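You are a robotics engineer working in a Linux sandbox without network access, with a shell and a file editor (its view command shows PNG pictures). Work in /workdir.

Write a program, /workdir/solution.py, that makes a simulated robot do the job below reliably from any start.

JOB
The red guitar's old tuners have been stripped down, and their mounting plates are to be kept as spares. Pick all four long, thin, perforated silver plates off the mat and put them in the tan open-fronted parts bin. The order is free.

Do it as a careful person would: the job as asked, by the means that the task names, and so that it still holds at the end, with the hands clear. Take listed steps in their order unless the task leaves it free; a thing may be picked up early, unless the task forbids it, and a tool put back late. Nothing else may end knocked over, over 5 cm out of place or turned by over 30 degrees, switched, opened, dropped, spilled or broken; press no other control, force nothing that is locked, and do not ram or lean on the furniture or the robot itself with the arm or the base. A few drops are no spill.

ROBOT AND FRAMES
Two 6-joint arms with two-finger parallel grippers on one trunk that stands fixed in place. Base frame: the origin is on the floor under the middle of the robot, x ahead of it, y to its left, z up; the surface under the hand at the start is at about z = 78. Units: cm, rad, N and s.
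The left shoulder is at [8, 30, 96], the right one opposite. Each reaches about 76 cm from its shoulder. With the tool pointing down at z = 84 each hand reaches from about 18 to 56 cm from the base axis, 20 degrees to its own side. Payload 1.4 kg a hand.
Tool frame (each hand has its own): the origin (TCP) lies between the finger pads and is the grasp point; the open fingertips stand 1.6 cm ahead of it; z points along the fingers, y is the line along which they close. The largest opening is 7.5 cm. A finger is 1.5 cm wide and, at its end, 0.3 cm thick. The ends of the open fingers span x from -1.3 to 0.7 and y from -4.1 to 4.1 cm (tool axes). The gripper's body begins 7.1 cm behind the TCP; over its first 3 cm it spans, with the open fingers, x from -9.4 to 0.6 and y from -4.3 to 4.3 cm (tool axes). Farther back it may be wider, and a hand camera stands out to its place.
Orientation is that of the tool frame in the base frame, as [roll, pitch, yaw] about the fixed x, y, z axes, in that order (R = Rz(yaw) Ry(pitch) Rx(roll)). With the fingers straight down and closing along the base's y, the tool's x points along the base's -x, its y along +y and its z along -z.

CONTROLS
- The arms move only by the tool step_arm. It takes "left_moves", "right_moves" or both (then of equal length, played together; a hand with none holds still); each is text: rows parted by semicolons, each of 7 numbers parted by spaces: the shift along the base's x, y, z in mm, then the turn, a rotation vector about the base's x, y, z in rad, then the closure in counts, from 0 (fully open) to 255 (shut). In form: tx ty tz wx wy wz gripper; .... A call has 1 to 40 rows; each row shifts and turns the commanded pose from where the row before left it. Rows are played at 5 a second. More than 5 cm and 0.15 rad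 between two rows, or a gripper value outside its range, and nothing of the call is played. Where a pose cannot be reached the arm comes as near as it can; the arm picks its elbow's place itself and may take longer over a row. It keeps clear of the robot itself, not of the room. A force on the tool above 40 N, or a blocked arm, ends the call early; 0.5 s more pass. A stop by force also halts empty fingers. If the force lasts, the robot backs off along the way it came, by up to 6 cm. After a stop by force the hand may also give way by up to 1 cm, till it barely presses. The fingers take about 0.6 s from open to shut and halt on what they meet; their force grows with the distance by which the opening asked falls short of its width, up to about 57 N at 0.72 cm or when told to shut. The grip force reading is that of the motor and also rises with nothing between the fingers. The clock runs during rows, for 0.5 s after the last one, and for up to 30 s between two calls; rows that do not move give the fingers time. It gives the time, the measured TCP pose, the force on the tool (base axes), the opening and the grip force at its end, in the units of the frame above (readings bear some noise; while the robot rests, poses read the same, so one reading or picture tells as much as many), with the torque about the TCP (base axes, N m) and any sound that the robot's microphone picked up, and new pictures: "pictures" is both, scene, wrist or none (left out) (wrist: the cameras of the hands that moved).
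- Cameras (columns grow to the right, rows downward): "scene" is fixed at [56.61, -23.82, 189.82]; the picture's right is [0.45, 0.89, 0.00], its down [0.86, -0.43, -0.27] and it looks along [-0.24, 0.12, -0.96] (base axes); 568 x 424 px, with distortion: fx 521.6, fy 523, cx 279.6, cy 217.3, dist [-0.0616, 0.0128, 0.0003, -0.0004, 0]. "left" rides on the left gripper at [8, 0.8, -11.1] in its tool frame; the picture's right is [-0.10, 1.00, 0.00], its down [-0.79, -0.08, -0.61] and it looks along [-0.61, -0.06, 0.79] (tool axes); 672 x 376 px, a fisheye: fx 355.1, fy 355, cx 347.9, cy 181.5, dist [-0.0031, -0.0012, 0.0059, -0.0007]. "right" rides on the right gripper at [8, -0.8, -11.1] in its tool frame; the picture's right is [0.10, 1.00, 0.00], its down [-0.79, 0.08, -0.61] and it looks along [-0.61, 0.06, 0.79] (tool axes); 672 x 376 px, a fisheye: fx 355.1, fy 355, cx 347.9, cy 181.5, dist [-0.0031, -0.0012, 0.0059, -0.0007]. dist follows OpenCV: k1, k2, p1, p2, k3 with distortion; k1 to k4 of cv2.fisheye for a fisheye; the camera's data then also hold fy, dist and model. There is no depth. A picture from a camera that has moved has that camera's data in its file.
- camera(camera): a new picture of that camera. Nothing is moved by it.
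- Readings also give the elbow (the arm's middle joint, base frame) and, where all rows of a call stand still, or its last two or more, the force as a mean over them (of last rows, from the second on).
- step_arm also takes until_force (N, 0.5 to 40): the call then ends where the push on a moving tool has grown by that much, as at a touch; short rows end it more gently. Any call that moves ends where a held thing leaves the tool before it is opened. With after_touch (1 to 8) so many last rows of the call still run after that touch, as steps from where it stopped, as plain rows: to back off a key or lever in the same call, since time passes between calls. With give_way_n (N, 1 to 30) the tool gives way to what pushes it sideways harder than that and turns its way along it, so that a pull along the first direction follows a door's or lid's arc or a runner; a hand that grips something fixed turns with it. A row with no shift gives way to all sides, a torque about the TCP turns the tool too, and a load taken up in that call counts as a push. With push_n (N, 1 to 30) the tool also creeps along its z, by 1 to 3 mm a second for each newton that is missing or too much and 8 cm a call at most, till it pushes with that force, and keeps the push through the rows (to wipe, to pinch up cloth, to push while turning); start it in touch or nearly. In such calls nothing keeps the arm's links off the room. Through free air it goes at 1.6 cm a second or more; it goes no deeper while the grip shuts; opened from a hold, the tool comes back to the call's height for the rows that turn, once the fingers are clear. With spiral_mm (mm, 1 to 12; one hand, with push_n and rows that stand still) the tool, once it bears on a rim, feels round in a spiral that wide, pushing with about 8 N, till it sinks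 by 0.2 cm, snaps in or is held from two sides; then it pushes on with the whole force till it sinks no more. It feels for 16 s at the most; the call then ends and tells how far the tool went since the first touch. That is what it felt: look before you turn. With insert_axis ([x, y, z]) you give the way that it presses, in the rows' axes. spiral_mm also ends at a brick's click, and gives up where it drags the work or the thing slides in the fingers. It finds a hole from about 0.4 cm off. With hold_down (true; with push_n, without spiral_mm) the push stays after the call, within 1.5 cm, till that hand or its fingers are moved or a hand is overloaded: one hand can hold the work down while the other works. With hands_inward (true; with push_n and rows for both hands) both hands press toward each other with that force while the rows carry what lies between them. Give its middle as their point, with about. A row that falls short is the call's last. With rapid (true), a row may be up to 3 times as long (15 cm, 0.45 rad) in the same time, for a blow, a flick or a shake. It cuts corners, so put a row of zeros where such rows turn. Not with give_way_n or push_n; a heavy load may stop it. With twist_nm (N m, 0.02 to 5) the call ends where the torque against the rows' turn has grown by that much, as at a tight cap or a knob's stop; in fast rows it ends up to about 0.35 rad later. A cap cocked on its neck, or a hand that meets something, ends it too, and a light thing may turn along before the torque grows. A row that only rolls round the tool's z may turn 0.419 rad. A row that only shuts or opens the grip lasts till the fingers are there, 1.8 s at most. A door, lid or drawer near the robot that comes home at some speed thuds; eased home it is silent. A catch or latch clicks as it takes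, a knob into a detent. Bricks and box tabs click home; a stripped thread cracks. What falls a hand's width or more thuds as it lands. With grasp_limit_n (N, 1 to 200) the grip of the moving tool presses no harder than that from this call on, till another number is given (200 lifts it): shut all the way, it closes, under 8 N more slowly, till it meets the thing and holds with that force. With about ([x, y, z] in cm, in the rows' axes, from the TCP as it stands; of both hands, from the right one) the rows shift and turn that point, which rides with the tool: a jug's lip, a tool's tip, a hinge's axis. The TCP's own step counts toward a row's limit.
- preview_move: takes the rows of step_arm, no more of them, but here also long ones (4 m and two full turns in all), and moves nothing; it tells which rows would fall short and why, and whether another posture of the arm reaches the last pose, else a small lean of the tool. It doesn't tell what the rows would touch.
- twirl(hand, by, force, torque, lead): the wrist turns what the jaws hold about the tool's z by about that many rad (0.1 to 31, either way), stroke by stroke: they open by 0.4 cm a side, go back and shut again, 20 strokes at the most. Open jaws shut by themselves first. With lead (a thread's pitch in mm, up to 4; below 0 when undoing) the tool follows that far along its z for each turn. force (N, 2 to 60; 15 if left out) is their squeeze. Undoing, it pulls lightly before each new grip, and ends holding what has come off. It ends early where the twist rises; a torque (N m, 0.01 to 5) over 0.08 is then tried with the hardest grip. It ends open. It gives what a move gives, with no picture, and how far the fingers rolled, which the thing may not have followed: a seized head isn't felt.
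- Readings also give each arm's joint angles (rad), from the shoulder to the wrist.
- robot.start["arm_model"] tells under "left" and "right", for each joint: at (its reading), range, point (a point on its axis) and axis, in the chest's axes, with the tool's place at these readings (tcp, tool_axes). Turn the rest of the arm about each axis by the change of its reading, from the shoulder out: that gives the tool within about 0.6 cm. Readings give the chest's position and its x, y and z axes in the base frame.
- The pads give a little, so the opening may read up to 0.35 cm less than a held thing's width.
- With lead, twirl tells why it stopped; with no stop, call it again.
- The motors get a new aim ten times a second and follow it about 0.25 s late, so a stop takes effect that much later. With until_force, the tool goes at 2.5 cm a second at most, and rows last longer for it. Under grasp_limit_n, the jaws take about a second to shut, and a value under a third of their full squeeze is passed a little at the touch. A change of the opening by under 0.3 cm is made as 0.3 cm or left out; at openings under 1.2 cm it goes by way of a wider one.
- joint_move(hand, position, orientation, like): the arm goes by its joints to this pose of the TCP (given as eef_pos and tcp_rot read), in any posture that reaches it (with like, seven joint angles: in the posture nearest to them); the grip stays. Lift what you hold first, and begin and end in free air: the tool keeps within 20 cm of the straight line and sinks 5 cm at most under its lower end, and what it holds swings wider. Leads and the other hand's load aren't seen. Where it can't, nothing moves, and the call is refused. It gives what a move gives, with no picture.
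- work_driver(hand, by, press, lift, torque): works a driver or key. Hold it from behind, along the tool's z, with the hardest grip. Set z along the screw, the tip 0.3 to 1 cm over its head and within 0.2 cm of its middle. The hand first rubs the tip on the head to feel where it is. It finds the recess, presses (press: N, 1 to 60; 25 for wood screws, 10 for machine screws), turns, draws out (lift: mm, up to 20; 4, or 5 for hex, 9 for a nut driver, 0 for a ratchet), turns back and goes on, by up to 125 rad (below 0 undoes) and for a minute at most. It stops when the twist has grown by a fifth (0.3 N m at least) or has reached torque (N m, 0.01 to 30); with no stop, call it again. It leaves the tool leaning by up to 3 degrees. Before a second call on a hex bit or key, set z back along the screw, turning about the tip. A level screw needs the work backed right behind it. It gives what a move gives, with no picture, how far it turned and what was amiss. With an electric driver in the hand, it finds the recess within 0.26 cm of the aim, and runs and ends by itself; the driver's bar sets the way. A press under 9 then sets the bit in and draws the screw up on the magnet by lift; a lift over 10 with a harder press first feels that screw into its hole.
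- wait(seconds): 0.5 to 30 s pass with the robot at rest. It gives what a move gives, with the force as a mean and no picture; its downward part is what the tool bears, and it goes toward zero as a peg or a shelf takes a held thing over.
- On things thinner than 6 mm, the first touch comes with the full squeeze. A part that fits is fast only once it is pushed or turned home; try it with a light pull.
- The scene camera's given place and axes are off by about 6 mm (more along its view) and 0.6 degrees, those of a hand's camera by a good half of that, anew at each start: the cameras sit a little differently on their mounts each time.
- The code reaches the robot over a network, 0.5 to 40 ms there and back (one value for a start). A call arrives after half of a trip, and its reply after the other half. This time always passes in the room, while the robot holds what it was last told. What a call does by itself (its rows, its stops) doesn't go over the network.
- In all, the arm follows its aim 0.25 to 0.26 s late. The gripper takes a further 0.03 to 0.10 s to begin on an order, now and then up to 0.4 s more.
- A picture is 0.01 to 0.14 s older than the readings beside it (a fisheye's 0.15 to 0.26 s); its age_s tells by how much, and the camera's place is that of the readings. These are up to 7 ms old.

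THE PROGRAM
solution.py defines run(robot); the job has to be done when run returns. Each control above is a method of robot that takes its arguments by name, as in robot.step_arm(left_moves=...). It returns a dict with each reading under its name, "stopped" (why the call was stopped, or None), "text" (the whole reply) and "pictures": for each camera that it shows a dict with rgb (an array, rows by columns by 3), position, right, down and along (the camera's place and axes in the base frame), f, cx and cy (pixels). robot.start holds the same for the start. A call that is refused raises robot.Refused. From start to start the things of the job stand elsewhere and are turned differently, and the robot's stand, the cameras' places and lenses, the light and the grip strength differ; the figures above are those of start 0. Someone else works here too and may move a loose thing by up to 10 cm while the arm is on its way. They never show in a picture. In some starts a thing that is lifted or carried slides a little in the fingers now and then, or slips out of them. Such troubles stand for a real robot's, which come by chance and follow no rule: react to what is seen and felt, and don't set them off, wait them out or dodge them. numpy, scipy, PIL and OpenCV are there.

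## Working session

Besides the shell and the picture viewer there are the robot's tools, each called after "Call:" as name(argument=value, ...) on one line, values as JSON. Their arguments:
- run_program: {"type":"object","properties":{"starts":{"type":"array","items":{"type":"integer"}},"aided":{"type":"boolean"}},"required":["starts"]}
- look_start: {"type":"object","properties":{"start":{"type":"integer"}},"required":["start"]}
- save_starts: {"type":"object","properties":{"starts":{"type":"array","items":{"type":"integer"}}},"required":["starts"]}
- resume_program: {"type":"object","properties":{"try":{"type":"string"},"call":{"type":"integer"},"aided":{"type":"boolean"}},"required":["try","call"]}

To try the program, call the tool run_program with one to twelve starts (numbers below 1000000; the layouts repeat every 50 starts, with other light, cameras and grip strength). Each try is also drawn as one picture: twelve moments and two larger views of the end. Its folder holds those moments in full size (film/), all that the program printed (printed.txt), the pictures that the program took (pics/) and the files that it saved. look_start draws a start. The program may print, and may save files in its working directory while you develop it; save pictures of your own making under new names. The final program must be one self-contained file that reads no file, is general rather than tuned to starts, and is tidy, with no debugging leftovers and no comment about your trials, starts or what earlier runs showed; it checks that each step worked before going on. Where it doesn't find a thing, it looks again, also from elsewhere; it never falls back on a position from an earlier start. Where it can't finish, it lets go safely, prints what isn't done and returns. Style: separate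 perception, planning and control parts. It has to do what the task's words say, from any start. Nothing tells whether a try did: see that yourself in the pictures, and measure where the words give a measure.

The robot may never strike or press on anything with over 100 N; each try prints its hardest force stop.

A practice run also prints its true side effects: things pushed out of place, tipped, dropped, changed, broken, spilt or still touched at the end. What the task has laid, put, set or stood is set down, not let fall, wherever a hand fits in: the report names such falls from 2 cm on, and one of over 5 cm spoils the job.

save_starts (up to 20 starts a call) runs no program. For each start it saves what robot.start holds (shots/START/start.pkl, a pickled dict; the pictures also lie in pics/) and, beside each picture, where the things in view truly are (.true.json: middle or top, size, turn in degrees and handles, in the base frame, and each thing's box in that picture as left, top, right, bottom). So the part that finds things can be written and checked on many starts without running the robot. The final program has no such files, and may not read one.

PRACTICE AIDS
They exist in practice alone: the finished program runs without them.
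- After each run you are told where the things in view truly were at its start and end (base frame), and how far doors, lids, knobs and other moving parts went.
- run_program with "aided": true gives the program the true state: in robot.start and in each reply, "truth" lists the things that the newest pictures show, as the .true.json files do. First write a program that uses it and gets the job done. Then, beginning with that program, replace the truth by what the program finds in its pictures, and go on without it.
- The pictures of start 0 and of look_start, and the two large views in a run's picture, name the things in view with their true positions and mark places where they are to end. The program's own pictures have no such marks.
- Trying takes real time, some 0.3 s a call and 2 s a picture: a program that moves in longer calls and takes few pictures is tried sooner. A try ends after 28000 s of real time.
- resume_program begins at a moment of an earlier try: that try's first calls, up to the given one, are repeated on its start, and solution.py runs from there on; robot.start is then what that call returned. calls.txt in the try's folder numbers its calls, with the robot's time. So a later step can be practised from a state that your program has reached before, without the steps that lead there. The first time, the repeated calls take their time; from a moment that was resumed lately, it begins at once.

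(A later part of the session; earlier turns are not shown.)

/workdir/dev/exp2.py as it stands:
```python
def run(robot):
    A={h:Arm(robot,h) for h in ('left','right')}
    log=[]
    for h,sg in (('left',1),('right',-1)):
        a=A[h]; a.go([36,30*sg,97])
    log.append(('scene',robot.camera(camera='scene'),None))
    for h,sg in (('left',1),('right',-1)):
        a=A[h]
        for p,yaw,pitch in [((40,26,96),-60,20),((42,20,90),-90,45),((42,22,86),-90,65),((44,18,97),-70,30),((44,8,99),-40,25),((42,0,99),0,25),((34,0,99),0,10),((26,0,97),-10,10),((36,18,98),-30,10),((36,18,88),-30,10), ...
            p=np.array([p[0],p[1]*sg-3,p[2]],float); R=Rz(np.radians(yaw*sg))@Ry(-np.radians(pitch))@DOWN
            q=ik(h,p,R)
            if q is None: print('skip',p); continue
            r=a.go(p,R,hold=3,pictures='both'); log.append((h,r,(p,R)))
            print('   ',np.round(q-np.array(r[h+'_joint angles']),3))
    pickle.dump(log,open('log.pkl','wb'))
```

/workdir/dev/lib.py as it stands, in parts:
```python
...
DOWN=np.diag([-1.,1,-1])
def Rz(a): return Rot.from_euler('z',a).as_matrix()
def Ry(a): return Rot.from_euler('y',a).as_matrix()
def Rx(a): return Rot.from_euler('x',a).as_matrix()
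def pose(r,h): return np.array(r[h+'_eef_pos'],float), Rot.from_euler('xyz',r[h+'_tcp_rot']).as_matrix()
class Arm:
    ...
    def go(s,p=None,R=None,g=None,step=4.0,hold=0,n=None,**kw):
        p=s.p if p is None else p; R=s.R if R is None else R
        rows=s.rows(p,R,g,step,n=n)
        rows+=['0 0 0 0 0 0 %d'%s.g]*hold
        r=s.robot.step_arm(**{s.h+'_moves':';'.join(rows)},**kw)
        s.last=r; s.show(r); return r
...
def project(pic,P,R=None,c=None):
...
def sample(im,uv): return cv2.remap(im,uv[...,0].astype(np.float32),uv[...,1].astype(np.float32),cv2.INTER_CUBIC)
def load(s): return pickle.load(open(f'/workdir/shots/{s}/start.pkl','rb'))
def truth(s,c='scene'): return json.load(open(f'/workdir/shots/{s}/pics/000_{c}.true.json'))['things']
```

View /workdir/dev/a.png

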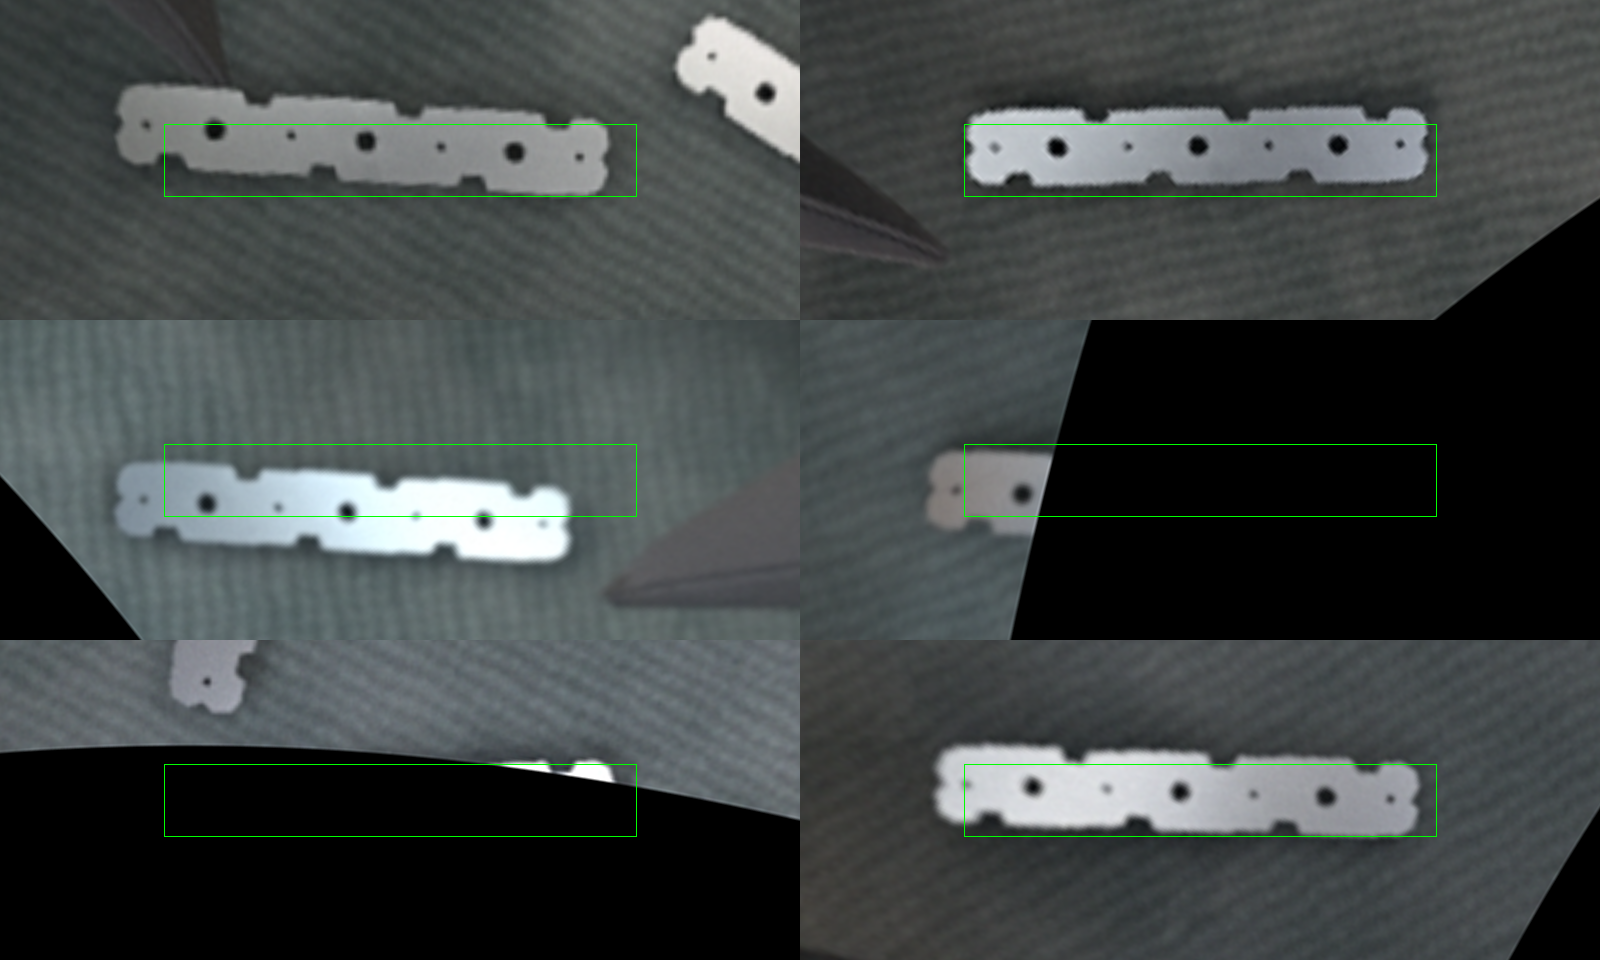

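Call:
run_program(starts=[14], aided=true)

```text
start 14: the program ran to its end; ended at 70 s after 29 calls; force stops 0; side effects: none; picture: runs/003_start14/film.png
truly, at the start (base frame, cm): tuner plate middle [41.5, -20.3, 78.2], turned -130.0 degrees; parts bin middle [43.0, -3.0, 84.2], turned -90.0 degrees; tuner plate middle [28.8, -19.9, 78.2], turned -149.0 degrees; tuner plate middle [41.7, 28.3, 78.2], turned -44.0 degrees; tuner plate middle [38.6, 11.9, 78.2], turned 116.0 degrees; steel parts dish middle [61.0, 27.0, 80.1], turned -90.0 degrees; stock tuner middle [46.8, -7.1, 79.5], turned 154.0 degrees; stock tuner middle [51.0, -7.0, 79.5], turned 172.0 degrees; stock tuner key middle [46.1, -4.8, 79.6], turned to 0.0 degrees (shut 0.0, open 360.0); stock tuner key middle [49.7, -5.1, 79.6], turned to 0.0 degrees (shut 0.0, open 360.0); red guitar low E-string tuning key middle [64.3, -46.4, 85.0], turned to 0.0 degrees (shut 0.0, open 360.0); red guitar A-string tuning key middle [66.5, -43.3, 84.5], turned to 0.0 degrees (shut 0.0, open 360.0); stock tuner middle [46.7, -1.6, 79.5], turned 145.0 degrees; stock tuner middle [50.9, -1.6, 79.5], turned 163.0 degrees; stock tuner key middle [46.5, 0.7, 79.6], turned to 0.0 degrees (shut 0.0, open 360.0); loose string post middle [68.9, -22.4, 78.3], turned -151.0 degrees
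truly, at the end (base frame, cm): tuner plate middle [41.5, -20.3, 78.2], turned -130.0 degrees; parts bin middle [42.3, -2.7, 84.2], turned -91.0 degrees; tuner plate middle [28.8, -19.9, 78.2], turned -149.0 degrees; tuner plate middle [41.7, 28.3, 78.2], turned -44.0 degrees; tuner plate middle [38.6, 11.9, 78.2], turned 116.0 degrees; steel parts dish middle [61.0, 27.0, 80.1], turned -90.0 degrees; stock tuner middle [46.0, -6.8, 79.5], turned 153.0 degrees; stock tuner key middle [45.9, 0.9, 79.6], turned to 0.0 degrees (shut 0.0, open 360.0); red guitar low E-string tuning key middle [64.3, -46.4, 85.0], turned to 0.0 degrees (shut 0.0, open 360.0); stock tuner middle [50.2, -6.9, 79.5], turned 171.0 degrees; stock tuner key middle [49.4, 0.7, 79.6], turned to 0.0 degrees (shut 0.0, open 360.0); stock tuner middle [46.1, -1.4, 79.5], turned 144.0 degrees; stock tuner key middle [45.5, -4.6, 79.6], turned to 0.0 degrees (shut 0.0, open 360.0); red guitar A-string tuning key middle [66.5, -43.3, 84.5], turned to 0.0 degrees (shut 0.0, open 360.0); stock tuner key middle [49.0, -4.9, 79.6], turned to 0.0 degrees (shut 0.0, open 360.0); low E string post middle [67.1, -47.2, 86.7], turned to -0.0 degrees (shut 0.0, open 360.0)
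truly, parts that move: stock tuner key turns from 0 (shut) to 360 (open) degrees: 0 at the start, 0 to 0 on the way, 0 at the end; stock tuner key turns from 0 (shut) to 360 (open) degrees: 0 at the start, 0 to 0 on the way, 0 at the end; red guitar low E-string tuning key turns from 0 (shut) to 360 (open) degrees: 0 at the start, 0 to 0 on the way, 0 at the end; red guitar A-string tuning key turns from 0 (shut) to 360 (open) degrees: 0 at the start, 0 to 0 on the way, 0 at the end; stock tuner key turns from 0 (shut) to 360 (open) degrees: 0 at the start, 0 to 0 on the way, 0 at the end; low E tuner turns from -1 (shut) to 1 (open) degrees: -0 at the start, -0 to -0 on the way, -0 at the end; stock tuner key turns from 0 (shut) to 360 (open) degrees: 0 at the start, 0 to 0 on the way, 0 at the end; red guitar D-string tuning key turns from 0 (shut) to 360 (open) degrees: 0 at the start, 0 to 0 on the way, 0 at the end
  0.08 -0.17] rot [ 0.2  0.6 -0.3] F [3.3, -1.0, -0.3] w 7.51 0.0 None
    [-0.    -0.007  0.     0.003 -0.006 -0.     0.007]
left t 36.5 cmd [36. 27. 97.] err [-0.22  0.11 -0.57] rot [0.2 0.7 0.2] F [-0.2, -0.5, -3.4] w 7.51 0.0 None
    [ 0.001 -0.002  0.    -0.02   0.011 -0.002 -0.002]
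right t 39.5 cmd [ 40. -29.  96.] err [ 0.02  0.08 -0.09] rot [-0.1  0.3  0. ] F [3.4, 0.6, 1.8] w 7.51 0.1 None
    [-0.003 -0.004  0.     0.003 -0.002 -0.003 -0.003]
right t 41.8 cmd [ 42. -23.  90.] err [-0.33 -0.03  0.07] rot [-0.4  0.1 -0.1] F [-3.6, 1.8, -1.2] w 7.51 0.1 None
    [-0.002  0.016  0.    -0.016  0.005 -0.008 -0.007]
skip [ 42. -25.  86.]
right t 43.8 cmd [ 44. -21.  97.] err [-0.16 -0.1  -0.6 ] rot [0.1 0.6 0. ] F [-0.1, 0.2, -2.8] w 7.51 0.1 None
    [ 0.004 -0.004  0.    -0.017  0.01   0.004  0.004]
right t 45.9 cmd [ 44. -11.  99.] err [-0.13 -0.1   0.11] rot [ 0.2 -0.1  0.2] F [-5.0, -2.2, -3.1] w 7.51 0.0 None
    [ 0.003  0.009  0.    -0.011  0.002  0.006  0.006]
right t 48.2 cmd [42. -3. 99.] err [-0.03 -0.12  0.25] rot [ 0.3 -0.3  0.1] F [0.4, -0.2, 0.1] w 7.51 0.1 None
    [ 0.002  0.013  0.    -0.013  0.007  0.002  0.004]
right t 50.0 cmd [34. -3. 99.] err [ 0.27 -0.02 -0.3 ] rot [-0.4 -0.1 -0. ] F [3.4, 3.8, 0.9] w 7.51 0.1 None
    [ 0.002 -0.009  0.     0.002  0.003 -0.007 -0.001]
right t 51.7 cmd [26. -3. 97.] err [ 0.01 -0.02 -0.2 ] rot [-0.6  0.3 -0.3] F [3.5, 3.8, 1.1] w 7.51 0.0 None
    [-0.001 -0.01   0.     0.006 -0.008 -0.002 -0.006]
right t 54.1 cmd [ 36. -21.  98.] err [-0.23 -0.15  0.03] rot [-0.3 -0.1 -0.3] F [-2.0, -0.1, -1.6] w 7.51 0.1 None
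    [-0.     0.012  0.    -0.012  0.002 -0.006 -0.006]
right t 55.8 cmd [ 36. -21.  88.] err [ 0.19 -0.01  0.45] rot [-0.  -0.9 -0.3] F [0.1, 1.6, 0.6] w 7.51 0.0 None
    [-0.     0.014  0.     0.002 -0.001 -0.006 -0.006]
right t 58.0 cmd [ 36. -21.  84.] err [-0.19  0.1   0.14] rot [ 0.1 -0.3  0.4] F [-3.3, -0.3, 0.1] w 7.51 0.1 None
    [-0.004  0.014  0.    -0.013  0.004  0.002  0.003]
right t 61.7 cmd [ 36. -21.  84.] err [-0.06 -0.18 -0.16] rot [-0.4  0.6 -0.7] F [3.7, 0.8, -0.5] w 7.51 0.1 None
    [ 0.003 -0.011  0.     0.006 -0.008 -0.002 -0.008]
right t 67.0 cmd [ 36. -23.  84.] err [-0.15 -0.09 -0.16] rot [-0.   0.6  0.7] F [3.1, 1.8, -0.4] w 7.51 0.1 None
    [ 0.001 -0.009  0.     0.002 -0.005  0.002  0.013]
right t 70.0 cmd [ 36. -33.  97.] err [-0.18 -0.04 -0.55] rot [ 0.1  0.9 -0.1] F [1.2, 1.6, -2.2] w 7.51 0.1 None
    [ 0.002 -0.009  0.    -0.013  0.006 -0.     0.002]
```

```bash
cd /workdir; python3 - <<'E'
import sys; sys.path.insert(0,'dev')
from lib import *
log=pickle.load(open('runs/003_start14/log.pkl','rb'))
ims=[]
for i,(h,r,c) in enumerate(log):
    b=[t for t in r['truth'] if t['name']=='parts bin']
    print(i,h,c and c[0],b and (b[0]['centre'],b[0]['yaw']))
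for i in (1,2,3,4,5,7,14,15,18):
    h,r,c=log[i]; im=r['pictures'][h]['rgb'][:,:,::-1].copy(); cv2.putText(im,str(i),(5,25),0,.9,(0,255,255),2); ims.append(im)
cv2.imwrite('dev/a.png',np.vstack([np.hstack(ims[i:i+3]) for i in (0,3,6)]))
E
```

```text
0 scene None ([43.0, -3.0, 84.2], -90.0)
1 left [40. 23. 96.] ([43.0, -3.0, 84.2], -90.0)
2 left [42. 17. 90.] ([43.0, -3.0, 84.2], -90.0)
3 left [42. 19. 86.] ([43.0, -3.0, 84.2], -90.0)
4 left [44. 15. 97.] ([43.0, -3.0, 84.2], -90.0)
5 left [44.  5. 99.] ([43.0, -3.0, 84.2], -90.0)
6 left [42. -3. 99.] ([43.0, -3.0, 84.2], -90.0)
7 left [26. -3. 97.] ([43.0, -3.0, 84.2], -90.0)
8 left [36. 15. 98.] ([43.0, -3.0, 84.2], -90.0)
9 left [36. 15. 88.] ([43.0, -3.0, 84.2], -90.0)
10 left [36. 15. 84.] ([43.0, -3.0, 84.2], -90.0)
11 left [36. 15. 84.] ([42.8, -3.3, 84.2], -88.0)
12 left [36. 17. 84.] ([42.8, -3.4, 84.2], -88.0)
13 left [36. 27. 97.] ([42.8, -3.4, 84.2], -88.0)
14 right [ 40. -29.  96.] ([42.8, -3.4, 84.2], -88.0)
15 right [ 42. -23.  90.] ([42.8, -3.4, 84.2], -88.0)
16 right [ 44. -21.  97.] ([42.8, -3.4, 84.2], -88.0)
17 right [ 44. -11.  99.] ([42.8, -3.4, 84.2], -88.0)
18 right [42. -3. 99.] ([42.8, -3.4, 84.2], -88.0)
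19 right [34. -3. 99.] ([42.8, -3.4, 84.2], -88.0)
20 right [26. -3. 97.] ([42.8, -3.4, 84.2], -88.0)
21 right [ 36. -21.  98.] ([42.8, -3.4, 84.2], -88.0)
22 right [ 36. -21.  88.] ([42.8, -3.4, 84.2], -88.0)
23 right [ 36. -21.  84.] ([42.8, -3.4, 84.2], -88.0)
24 right [ 36. -21.  84.] ([42.3, -2.7, 84.2], -91.0)
25 right [ 36. -23.  84.] ([42.3, -2.7, 84.2], -91.0)
26 right [ 36. -33.  97.] ([42.3, -2.7, 84.2], -91.0)
```

View /workdir/dev/a.png

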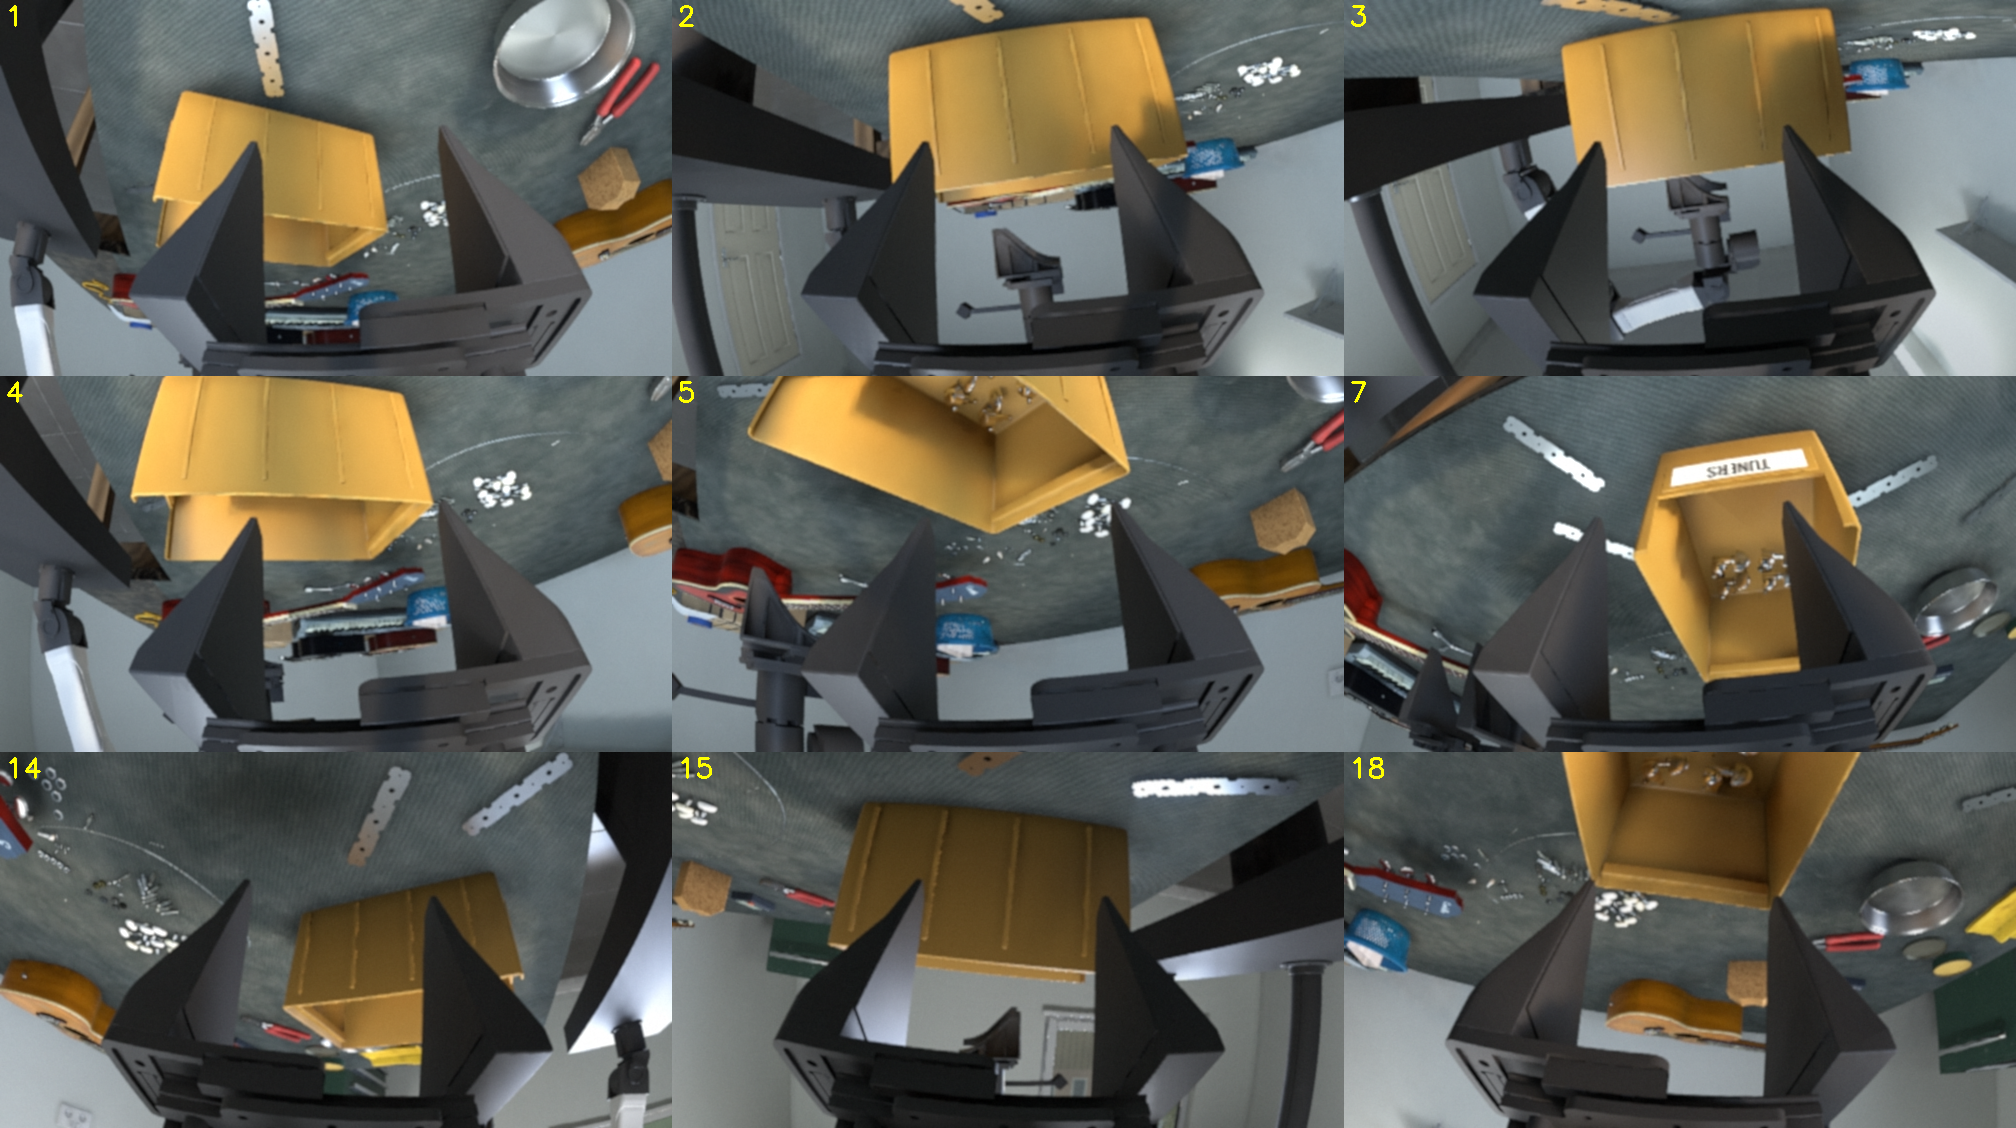

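```bash
cd /workdir; cat > dev/exp3.py <<'E'
def run(robot):
    h='left'; a=Arm(robot,h); a.show=lambda r:None
    def plate(r,near):
        pl=[t for t in r['truth'] if t['name']=='tuner plate']
        return min(pl,key=lambda t:np.linalg.norm(np.array(t['centre'][:2])-near[:2]))
    t=plate(robot.start,np.array([41,29])); log=[]
    for roll,pitch,press,s,lim in [(0,0,1.0,0,200),(0,20,1.0,0,200),(0,35,1.0,0,200),(6,10,1.0,0,200),(-6,10,1.0,0,200),(12,10,1.0,0,200),(-12,10,1.0,0,200),(18,10,1.0,0,200),(-18,10,1.0,0,200),(0,10,0.3,0,200),(0,10,2.0,0,200),(0,10,1.0,4.2,200),(0,10,1.0,-3.0,20),(0,-15,1.0,0,20)]:
        c=np.array(t['centre']); yaw=(t['yaw']+90)%180-90; Y=Rz(np.radians(yaw))
        R=Y@Rx(np.radians(roll))@Ry(-np.radians(pitch))@DOWN
        tip=c+Y[:,0]*s; tip[2]=78; p=tip-R@np.array([-0.3,0,1.6])
        a.go(p+[0,0,4],R,g=85,hold=2)
        r0=a.go(p+[0,0,1.2],step=1,hold=2,pictures='wrist')
        r1=a.go(p-[0,0,press],step=0.5,hold=2,pictures='wrist')
        r2=a.go(g=255,hold=3,pictures='wrist',grasp_limit_n=lim)
        r3=a.go(p+[0,0,5],step=1.5,hold=2,pictures='wrist'); t3=plate(r3,c)
        r4=a.go(p-[0,0,0.3],step=1,hold=1)
        a.go(g=120,hold=2); r5=a.go(p+[0,0,5],step=2,pictures='wrist'); t=plate(r5,c)
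        print((roll,pitch,press,s,lim),'touch',np.round(pose(r1,h)[0]-p,2),r1[h+'_ft_force'],'shut',np.round(pose(r2,h)[0]-p,2),'w',r2[h+'_gripper_width'],r3[h+'_gripper_width'],r3[h+'_finger_force'],'z',t3['centre'][2],'tilt',t3['tilt'],[x['stopped'] for x in (r1,r2,r3,r4) if x['stopped']])
        log.append((r0,r1,r2,r3))
    pickle.dump(log,open('log.pkl','wb'))
E
cat dev/lib.py dev/exp3.py > solution.py
```

```text
(no output)
```

Call:
run_program(starts=[14], aided=true)

```text
start 14: the program ran to its end; ended at 183 s after 112 calls; force stops 1, the hardest at 40 N; side effects: none; picture: runs/004_start14/film.png
truly, at the start (base frame, cm): tuner plate middle [41.5, -20.3, 78.2], turned -130.0 degrees; parts bin middle [43.0, -3.0, 84.2], turned -90.0 degrees; tuner plate middle [28.8, -19.9, 78.2], turned -149.0 degrees; tuner plate middle [41.7, 28.3, 78.2], turned -44.0 degrees; tuner plate middle [38.6, 11.9, 78.2], turned 116.0 degrees; steel parts dish middle [61.0, 27.0, 80.1], turned -90.0 degrees; stock tuner middle [46.8, -7.1, 79.5], turned 154.0 degrees; stock tuner middle [51.0, -7.0, 79.5], turned 172.0 degrees; stock tuner key middle [46.1, -4.8, 79.6], turned to 0.0 degrees (shut 0.0, open 360.0); stock tuner key middle [49.7, -5.1, 79.6], turned to 0.0 degrees (shut 0.0, open 360.0); red guitar low E-string tuning key middle [64.3, -46.4, 85.0], turned to 0.0 degrees (shut 0.0, open 360.0); red guitar A-string tuning key middle [66.5, -43.3, 84.5], turned to 0.0 degrees (shut 0.0, open 360.0); stock tuner middle [46.7, -1.6, 79.5], turned 145.0 degrees; stock tuner middle [50.9, -1.6, 79.5], turned 163.0 degrees; stock tuner key middle [46.5, 0.7, 79.6], turned to 0.0 degrees (shut 0.0, open 360.0); loose string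 post middle [68.9, -22.4, 78.3], turned -151.0 degrees
truly, at the end (base frame, cm): tuner plate middle [41.5, -20.3, 78.2], turned -130.0 degrees; parts bin middle [43.0, -3.0, 84.2], turned -90.0 degrees; tuner plate middle [28.8, -19.9, 78.2], turned -149.0 degrees; tuner plate middle [41.3, 28.2, 78.2], turned -38.0 degrees; tuner plate middle [38.6, 11.9, 78.2], turned 116.0 degrees; steel parts dish middle [61.0, 27.0, 80.1], turned -90.0 degrees; stock tuner middle [46.8, -7.1, 79.5], turned 154.0 degrees; stock tuner middle [51.0, -7.0, 79.5], turned 172.0 degrees; stock tuner key middle [46.1, -4.8, 79.6], turned to 0.0 degrees (shut 0.0, open 360.0); stock tuner key middle [49.7, -5.1, 79.6], turned to 0.0 degrees (shut 0.0, open 360.0); stock tuner key middle [46.5, 0.7, 79.6], turned to 0.0 degrees (shut 0.0, open 360.0); stock tuner key middle [50.0, 0.6, 79.6], turned to 0.0 degrees (shut 0.0, open 360.0); stock tuner middle [46.7, -1.6, 79.5], turned 145.0 degrees; polishing cloth middle [59.0, 53.0, 78.7], its own corners [[50.2, 58.3, 78.3], [52.1, 44.8, 78.6], [67.9, 46.7, 78.7], [65.8, 61.5, 78.4]], 95% lying open; stock tuner middle [50.9, -1.6, 79.5], turned 163.0 degrees; loose string post middle [68.9, -22.4, 78.3], turned -151.0 degrees
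truly, parts that move: stock tuner key turns from 0 (shut) to 360 (open) degrees: 0 at the start, 0 to 0 on the way, 0 at the end; stock tuner key turns from 0 (shut) to 360 (open) degrees: 0 at the start, 0 to 0 on the way, 0 at the end; red guitar low E-string tuning key turns from 0 (shut) to 360 (open) degrees: 0 at the start, 0 to 0 on the way, 0 at the end; red guitar A-string tuning key turns from 0 (shut) to 360 (open) degrees: 0 at the start, 0 to 0 on the way, 0 at the end; stock tuner key turns from 0 (shut) to 360 (open) degrees: 0 at the start, 0 to 0 on the way, 0 at the end; stock tuner key turns from 0 (shut) to 360 (open) degrees: 0 at the start, 0 to 0 on the way, 0 at the end
(0, 0, 1.0, 0, 200) touch [ 0.32 -0.06  0.06] [1.5, 0.1, 6.8] shut [-0.08 -0.33  0.08] w 1.73 1.73 49.7 z 82.6 tilt 1 []
(0, 20, 1.0, 0, 200) touch [ 0.29 -0.04 -0.27] [-0.5, 0.4, 4.9] shut [ 0.14 -0.31 -0.36] w 1.73 1.73 50.1 z 82.9 tilt 1 []
(0, 35, 1.0, 0, 200) touch [ 0.24  0.03 -0.48] [-0.4, -1.3, 2.7] shut [ 0.25 -0.01 -0.48] w 1.73 1.73 50.6 z 83.1 tilt 2 []
(6, 10, 1.0, 0, 200) touch [ 0.25 -0.05  0.13] [-1.4, 1.0, 6.6] shut [ 0.24 -0.17 -0.06] w 1.67 1.67 50.2 z 82.7 tilt 7 []
(-6, 10, 1.0, 0, 200) touch [0.25 0.02 0.11] [-0.1, -0.8, 4.7] shut [ 0.64  0.13 -0.06] w 1.7 1.7 49.9 z 82.7 tilt 2 []
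(12, 10, 1.0, 0, 200) touch [ 0.2  -0.07  0.37] [-0.9, 0.7, 8.1] shut [ 0.35 -0.28  0.22] w 0.0 0.0 38.6 z 78.2 tilt 0 []
(-12, 10, 1.0, 0, 200) touch [0.25 0.02 0.45] [0.0, 0.6, 5.9] shut [0.83 0.11 0.31] w 0.0 0.0 37.6 z 78.2 tilt 0 []
(18, 10, 1.0, 0, 200) touch [ 0.23 -0.08  0.65] [-1.8, -0.3, 10.9] shut [-0.22 -0.37  0.18] w 1.73 0.0 36.1 z 78.2 tilt 0 ['stopped in row 1 (left hand): the force on the tool passed its limit at 40 N (the readings are from after the stop); the commanded pose is now the measured one']
(-18, 10, 1.0, 0, 200) touch [ 0.22 -0.26  0.86] [-0.1, -0.6, 3.3] shut [ 0.26 -0.25  0.7 ] w 0.0 0.0 34.3 z 78.2 tilt 0 []
(0, 10, 0.3, 0, 200) touch [ 0.22 -0.34  1.34] [0.0, 0.4, 2.5] shut [ 0.13 -0.33  1.2 ] w 0.0 0.0 34.9 z 78.2 tilt 0 []
(0, 10, 2.0, 0, 200) touch [ 0.27 -0.34 -0.18] [-1.2, -0.1, 3.0] shut [ 0.26 -0.39 -0.19] w 1.73 1.73 49.6 z 83.9 tilt 2 []
(0, 10, 1.0, 4.2, 200) touch [ 0.2  -0.35  0.77] [-0.5, 0.7, 1.9] shut [ 0.21 -0.34  0.64] w 0.0 0.0 38.4 z 78.2 tilt 0 []
(0, 10, 1.0, -3.0, 20) touch [ 0.18 -0.28  0.77] [-0.1, 0.0, 3.0] shut [ 0.15 -0.37  0.5 ] w 0.0 0.0 29.0 z 78.2 tilt 0 []
(0, -15, 1.0, 0, 20) touch [ 0.27 -0.39  0.78] [-0.2, -0.1, 0.5] shut [ 0.25 -0.3   0.64] w 1.78 1.78 17.5 z 83.1 tilt 2 []
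```

```bash
cd /workdir
python3 - <<'E'
import sys; sys.path.insert(0,'dev')
from lib import *
log=pickle.load(open('runs/004_start14/log.pkl','rb'))
ims=[log[i][j]['pictures']['left']['rgb'][:,140:560,::-1] for i in (0,2,5) for j in (0,1,2,3)]
cv2.imwrite('dev/a.png',np.vstack([np.hstack(ims[i:i+4]) for i in (0,4,8)]))
E
```

```text
(no output)
```

View /workdir/dev/a.png

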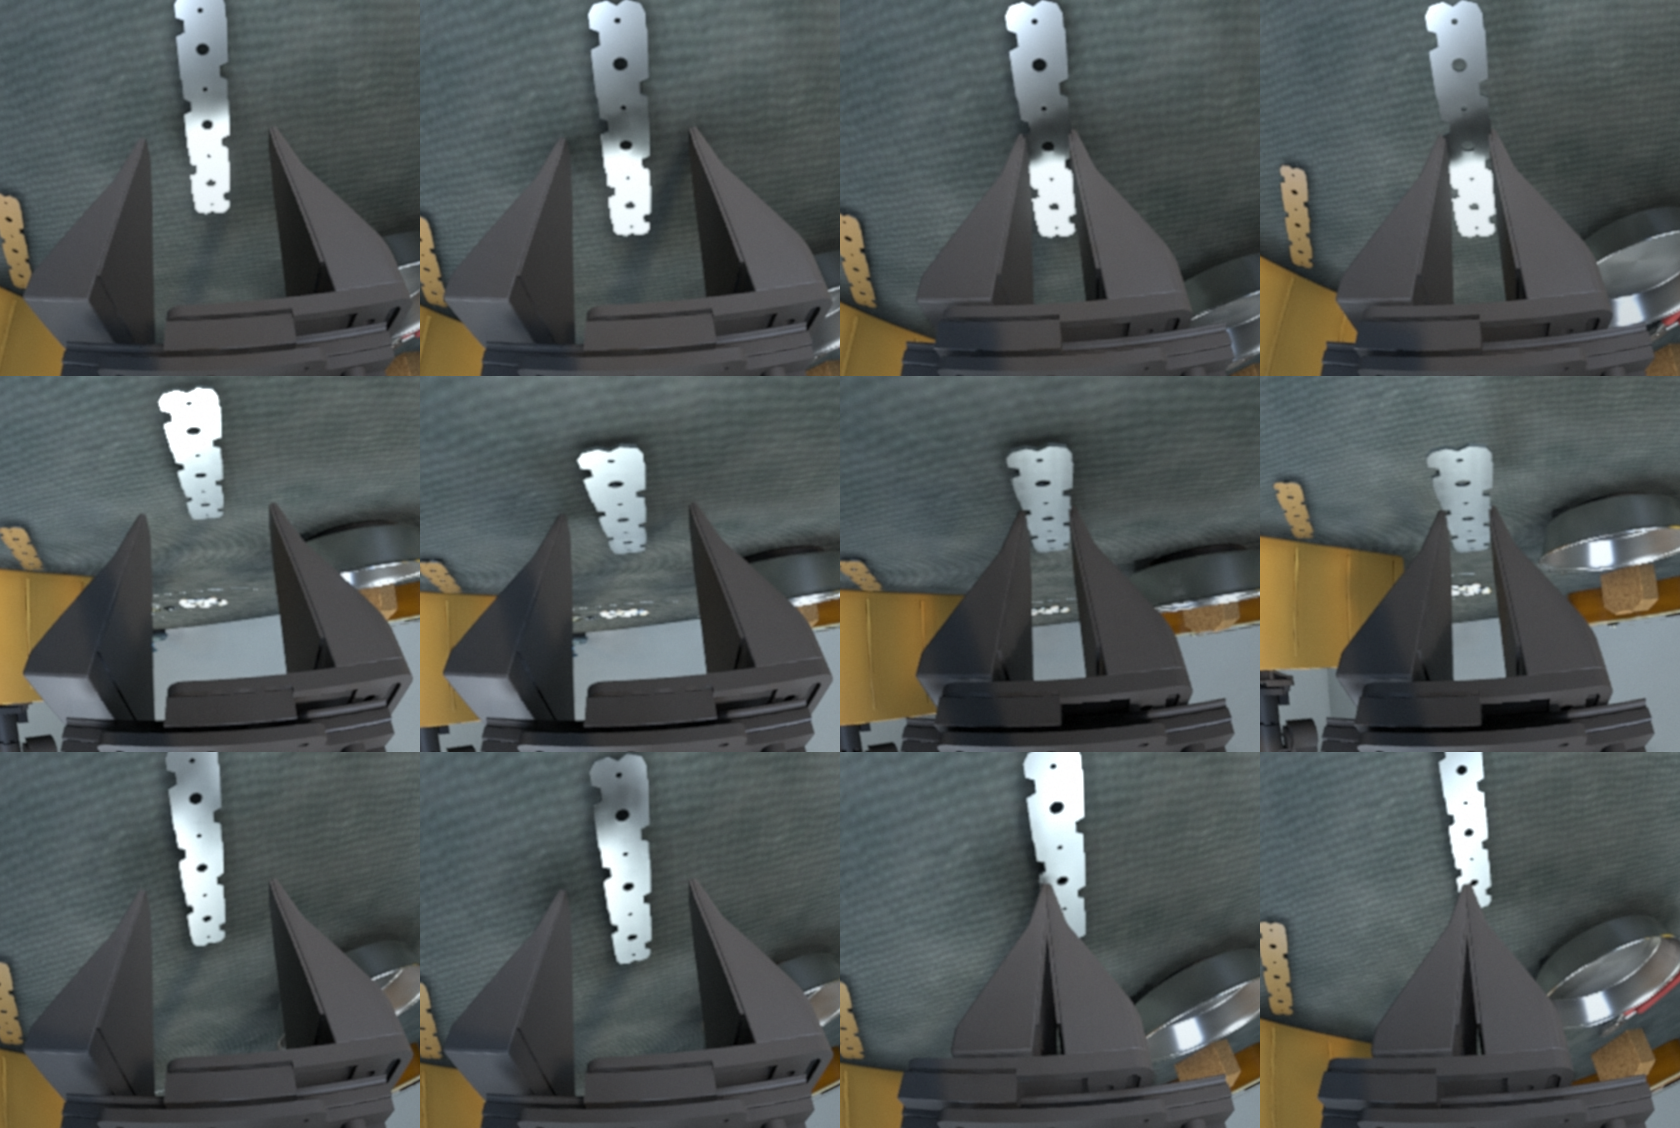

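```bash
cd /workdir; cat > dev/shape.py <<'E'
import sys; sys.path.insert(0,'/workdir/dev')
from lib import *
from scipy.optimize import least_squares
def mask(res=0.01,L=5.9,W=0.9,pad=0.6):
    u,v=np.meshgrid(np.arange(-L-pad,L+pad+1e-6,res),np.arange(-W-pad,W+pad+1e-6,res))
    r=0.45
    m=(np.abs(u)<L-r)&(np.abs(v)<W)|((np.abs(u)-(L-r))**2+(np.abs(v)-(W-r))**2<r*r)|((np.abs(u)<L-0.2)&(np.abs(v)<0.4))
    for x in (-3.5,0,3.5): m&=(u-x)**2+v*v>0.25**2
    for x in (-5.1,-1.75,1.75,5.1): m&=(u-x)**2+v*v>0.1**2
    for sg in (1,-1):
        for x in (-2.5,1,4.5): m&=~((sg*v>W-0.27)&(np.abs(sg*u-x)<0.22+(sg*v-(W-.27))*0.5))
    return m,u,v
if __name__=='__main__':
    views=[]
    for s,c in [(12,'left'),(5,'left'),(14,'left'),(19,'left')]:
        pic=load(s)['pictures'][c]
        t=min([t for t in truth(s,c) if t['name']=='tuner plate'],key=lambda t:np.linalg.norm(np.array(t['centre'])-pic['position']))
        views.append((pic,t))
    log=pickle.load(open('runs/004_start14/log.pkl','rb'))
    for i,j in [(1,0),(3,1),(4,1),(13,1)]:
        r=log[i][j]; t=min([t for t in r['truth'] if t['name']=='tuner plate'],key=lambda t:np.linalg.norm(np.array(t['centre'][:2])-[41,28]))
        views.append((r['pictures']['left'],t))
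    out=[]
    res=0.02
    m,U,V=mask(res); T=cv2.GaussianBlur(m.astype(np.float32),(0,0),2)
    for pic,t in views:
        a=np.radians(t['yaw']); Y=Rz(a); c=np.array([*t['centre'][:2],78.3])
        u,v=np.meshgrid(np.arange(-9,9,res),np.arange(-4,4,res))
        g=sample(pic['rgb'],project(pic,c+np.stack([u,v,0*u],-1)@Y.T)).mean(-1).astype(np.float32)
        g=np.log(g+5); bg=np.median(g); g=np.clip((g-bg)/0.5,0,1).astype(np.float32)
        best=None
        for an in range(-6,7):
            M=cv2.getRotationMatrix2D((450,200),an,1); gr=cv2.warpAffine(g,M,(900,400))
            sc=cv2.matchTemplate(gr,T,cv2.TM_CCOEFF_NORMED); _,mx,_,loc=cv2.minMaxLoc(sc)
            if best is None or mx>best[0]: best=(mx,M,loc)
        H=(np.linalg.inv(np.vstack([best[1],[0,0,1]]))@np.array([[1,0,best[2][0]],[0,1,best[2][1]],[0,0,1]])).astype(np.float32)
        for k in (21,9,3): cc,H=cv2.findTransformECC(T,g,H,cv2.MOTION_HOMOGRAPHY,(3,200,1e-7),None,k)
        rgb=sample(pic['rgb'],project(pic,c+np.stack([u,v,0*u],-1)@Y.T))
        w=cv2.warpPerspective(rgb,H,T.shape[::-1],flags=cv2.WARP_INVERSE_MAP|cv2.INTER_CUBIC); print(cc)
        out.append(w[:,:,::-1])
    av=np.mean([o.astype(float) for o in out]+[o[::-1,::-1].astype(float) for o in out],0).astype(np.uint8)
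    big=cv2.resize(av,None,fx=2,fy=2,interpolation=cv2.INTER_CUBIC)
    cs,_=cv2.findContours(cv2.resize(mask(0.01)[0].astype(np.uint8),big.shape[1::-1]),cv2.RETR_LIST,cv2.CHAIN_APPROX_NONE)
    b2=big.copy(); cv2.drawContours(b2,cs,-1,(0,0,255),1)
    cv2.imwrite('dev/a.png',np.vstack([np.hstack(out[i:i+2]) for i in (0,2,4,6)]+[big,b2]))
E
python3 dev/shape.py
```

```text
0.97364538469736
0.9777743664753861
0.9619243582211799
0.9723244759637715
0.9572676879659462
0.9409102054837476
0.9383142459308845
0.5994724968946431
```

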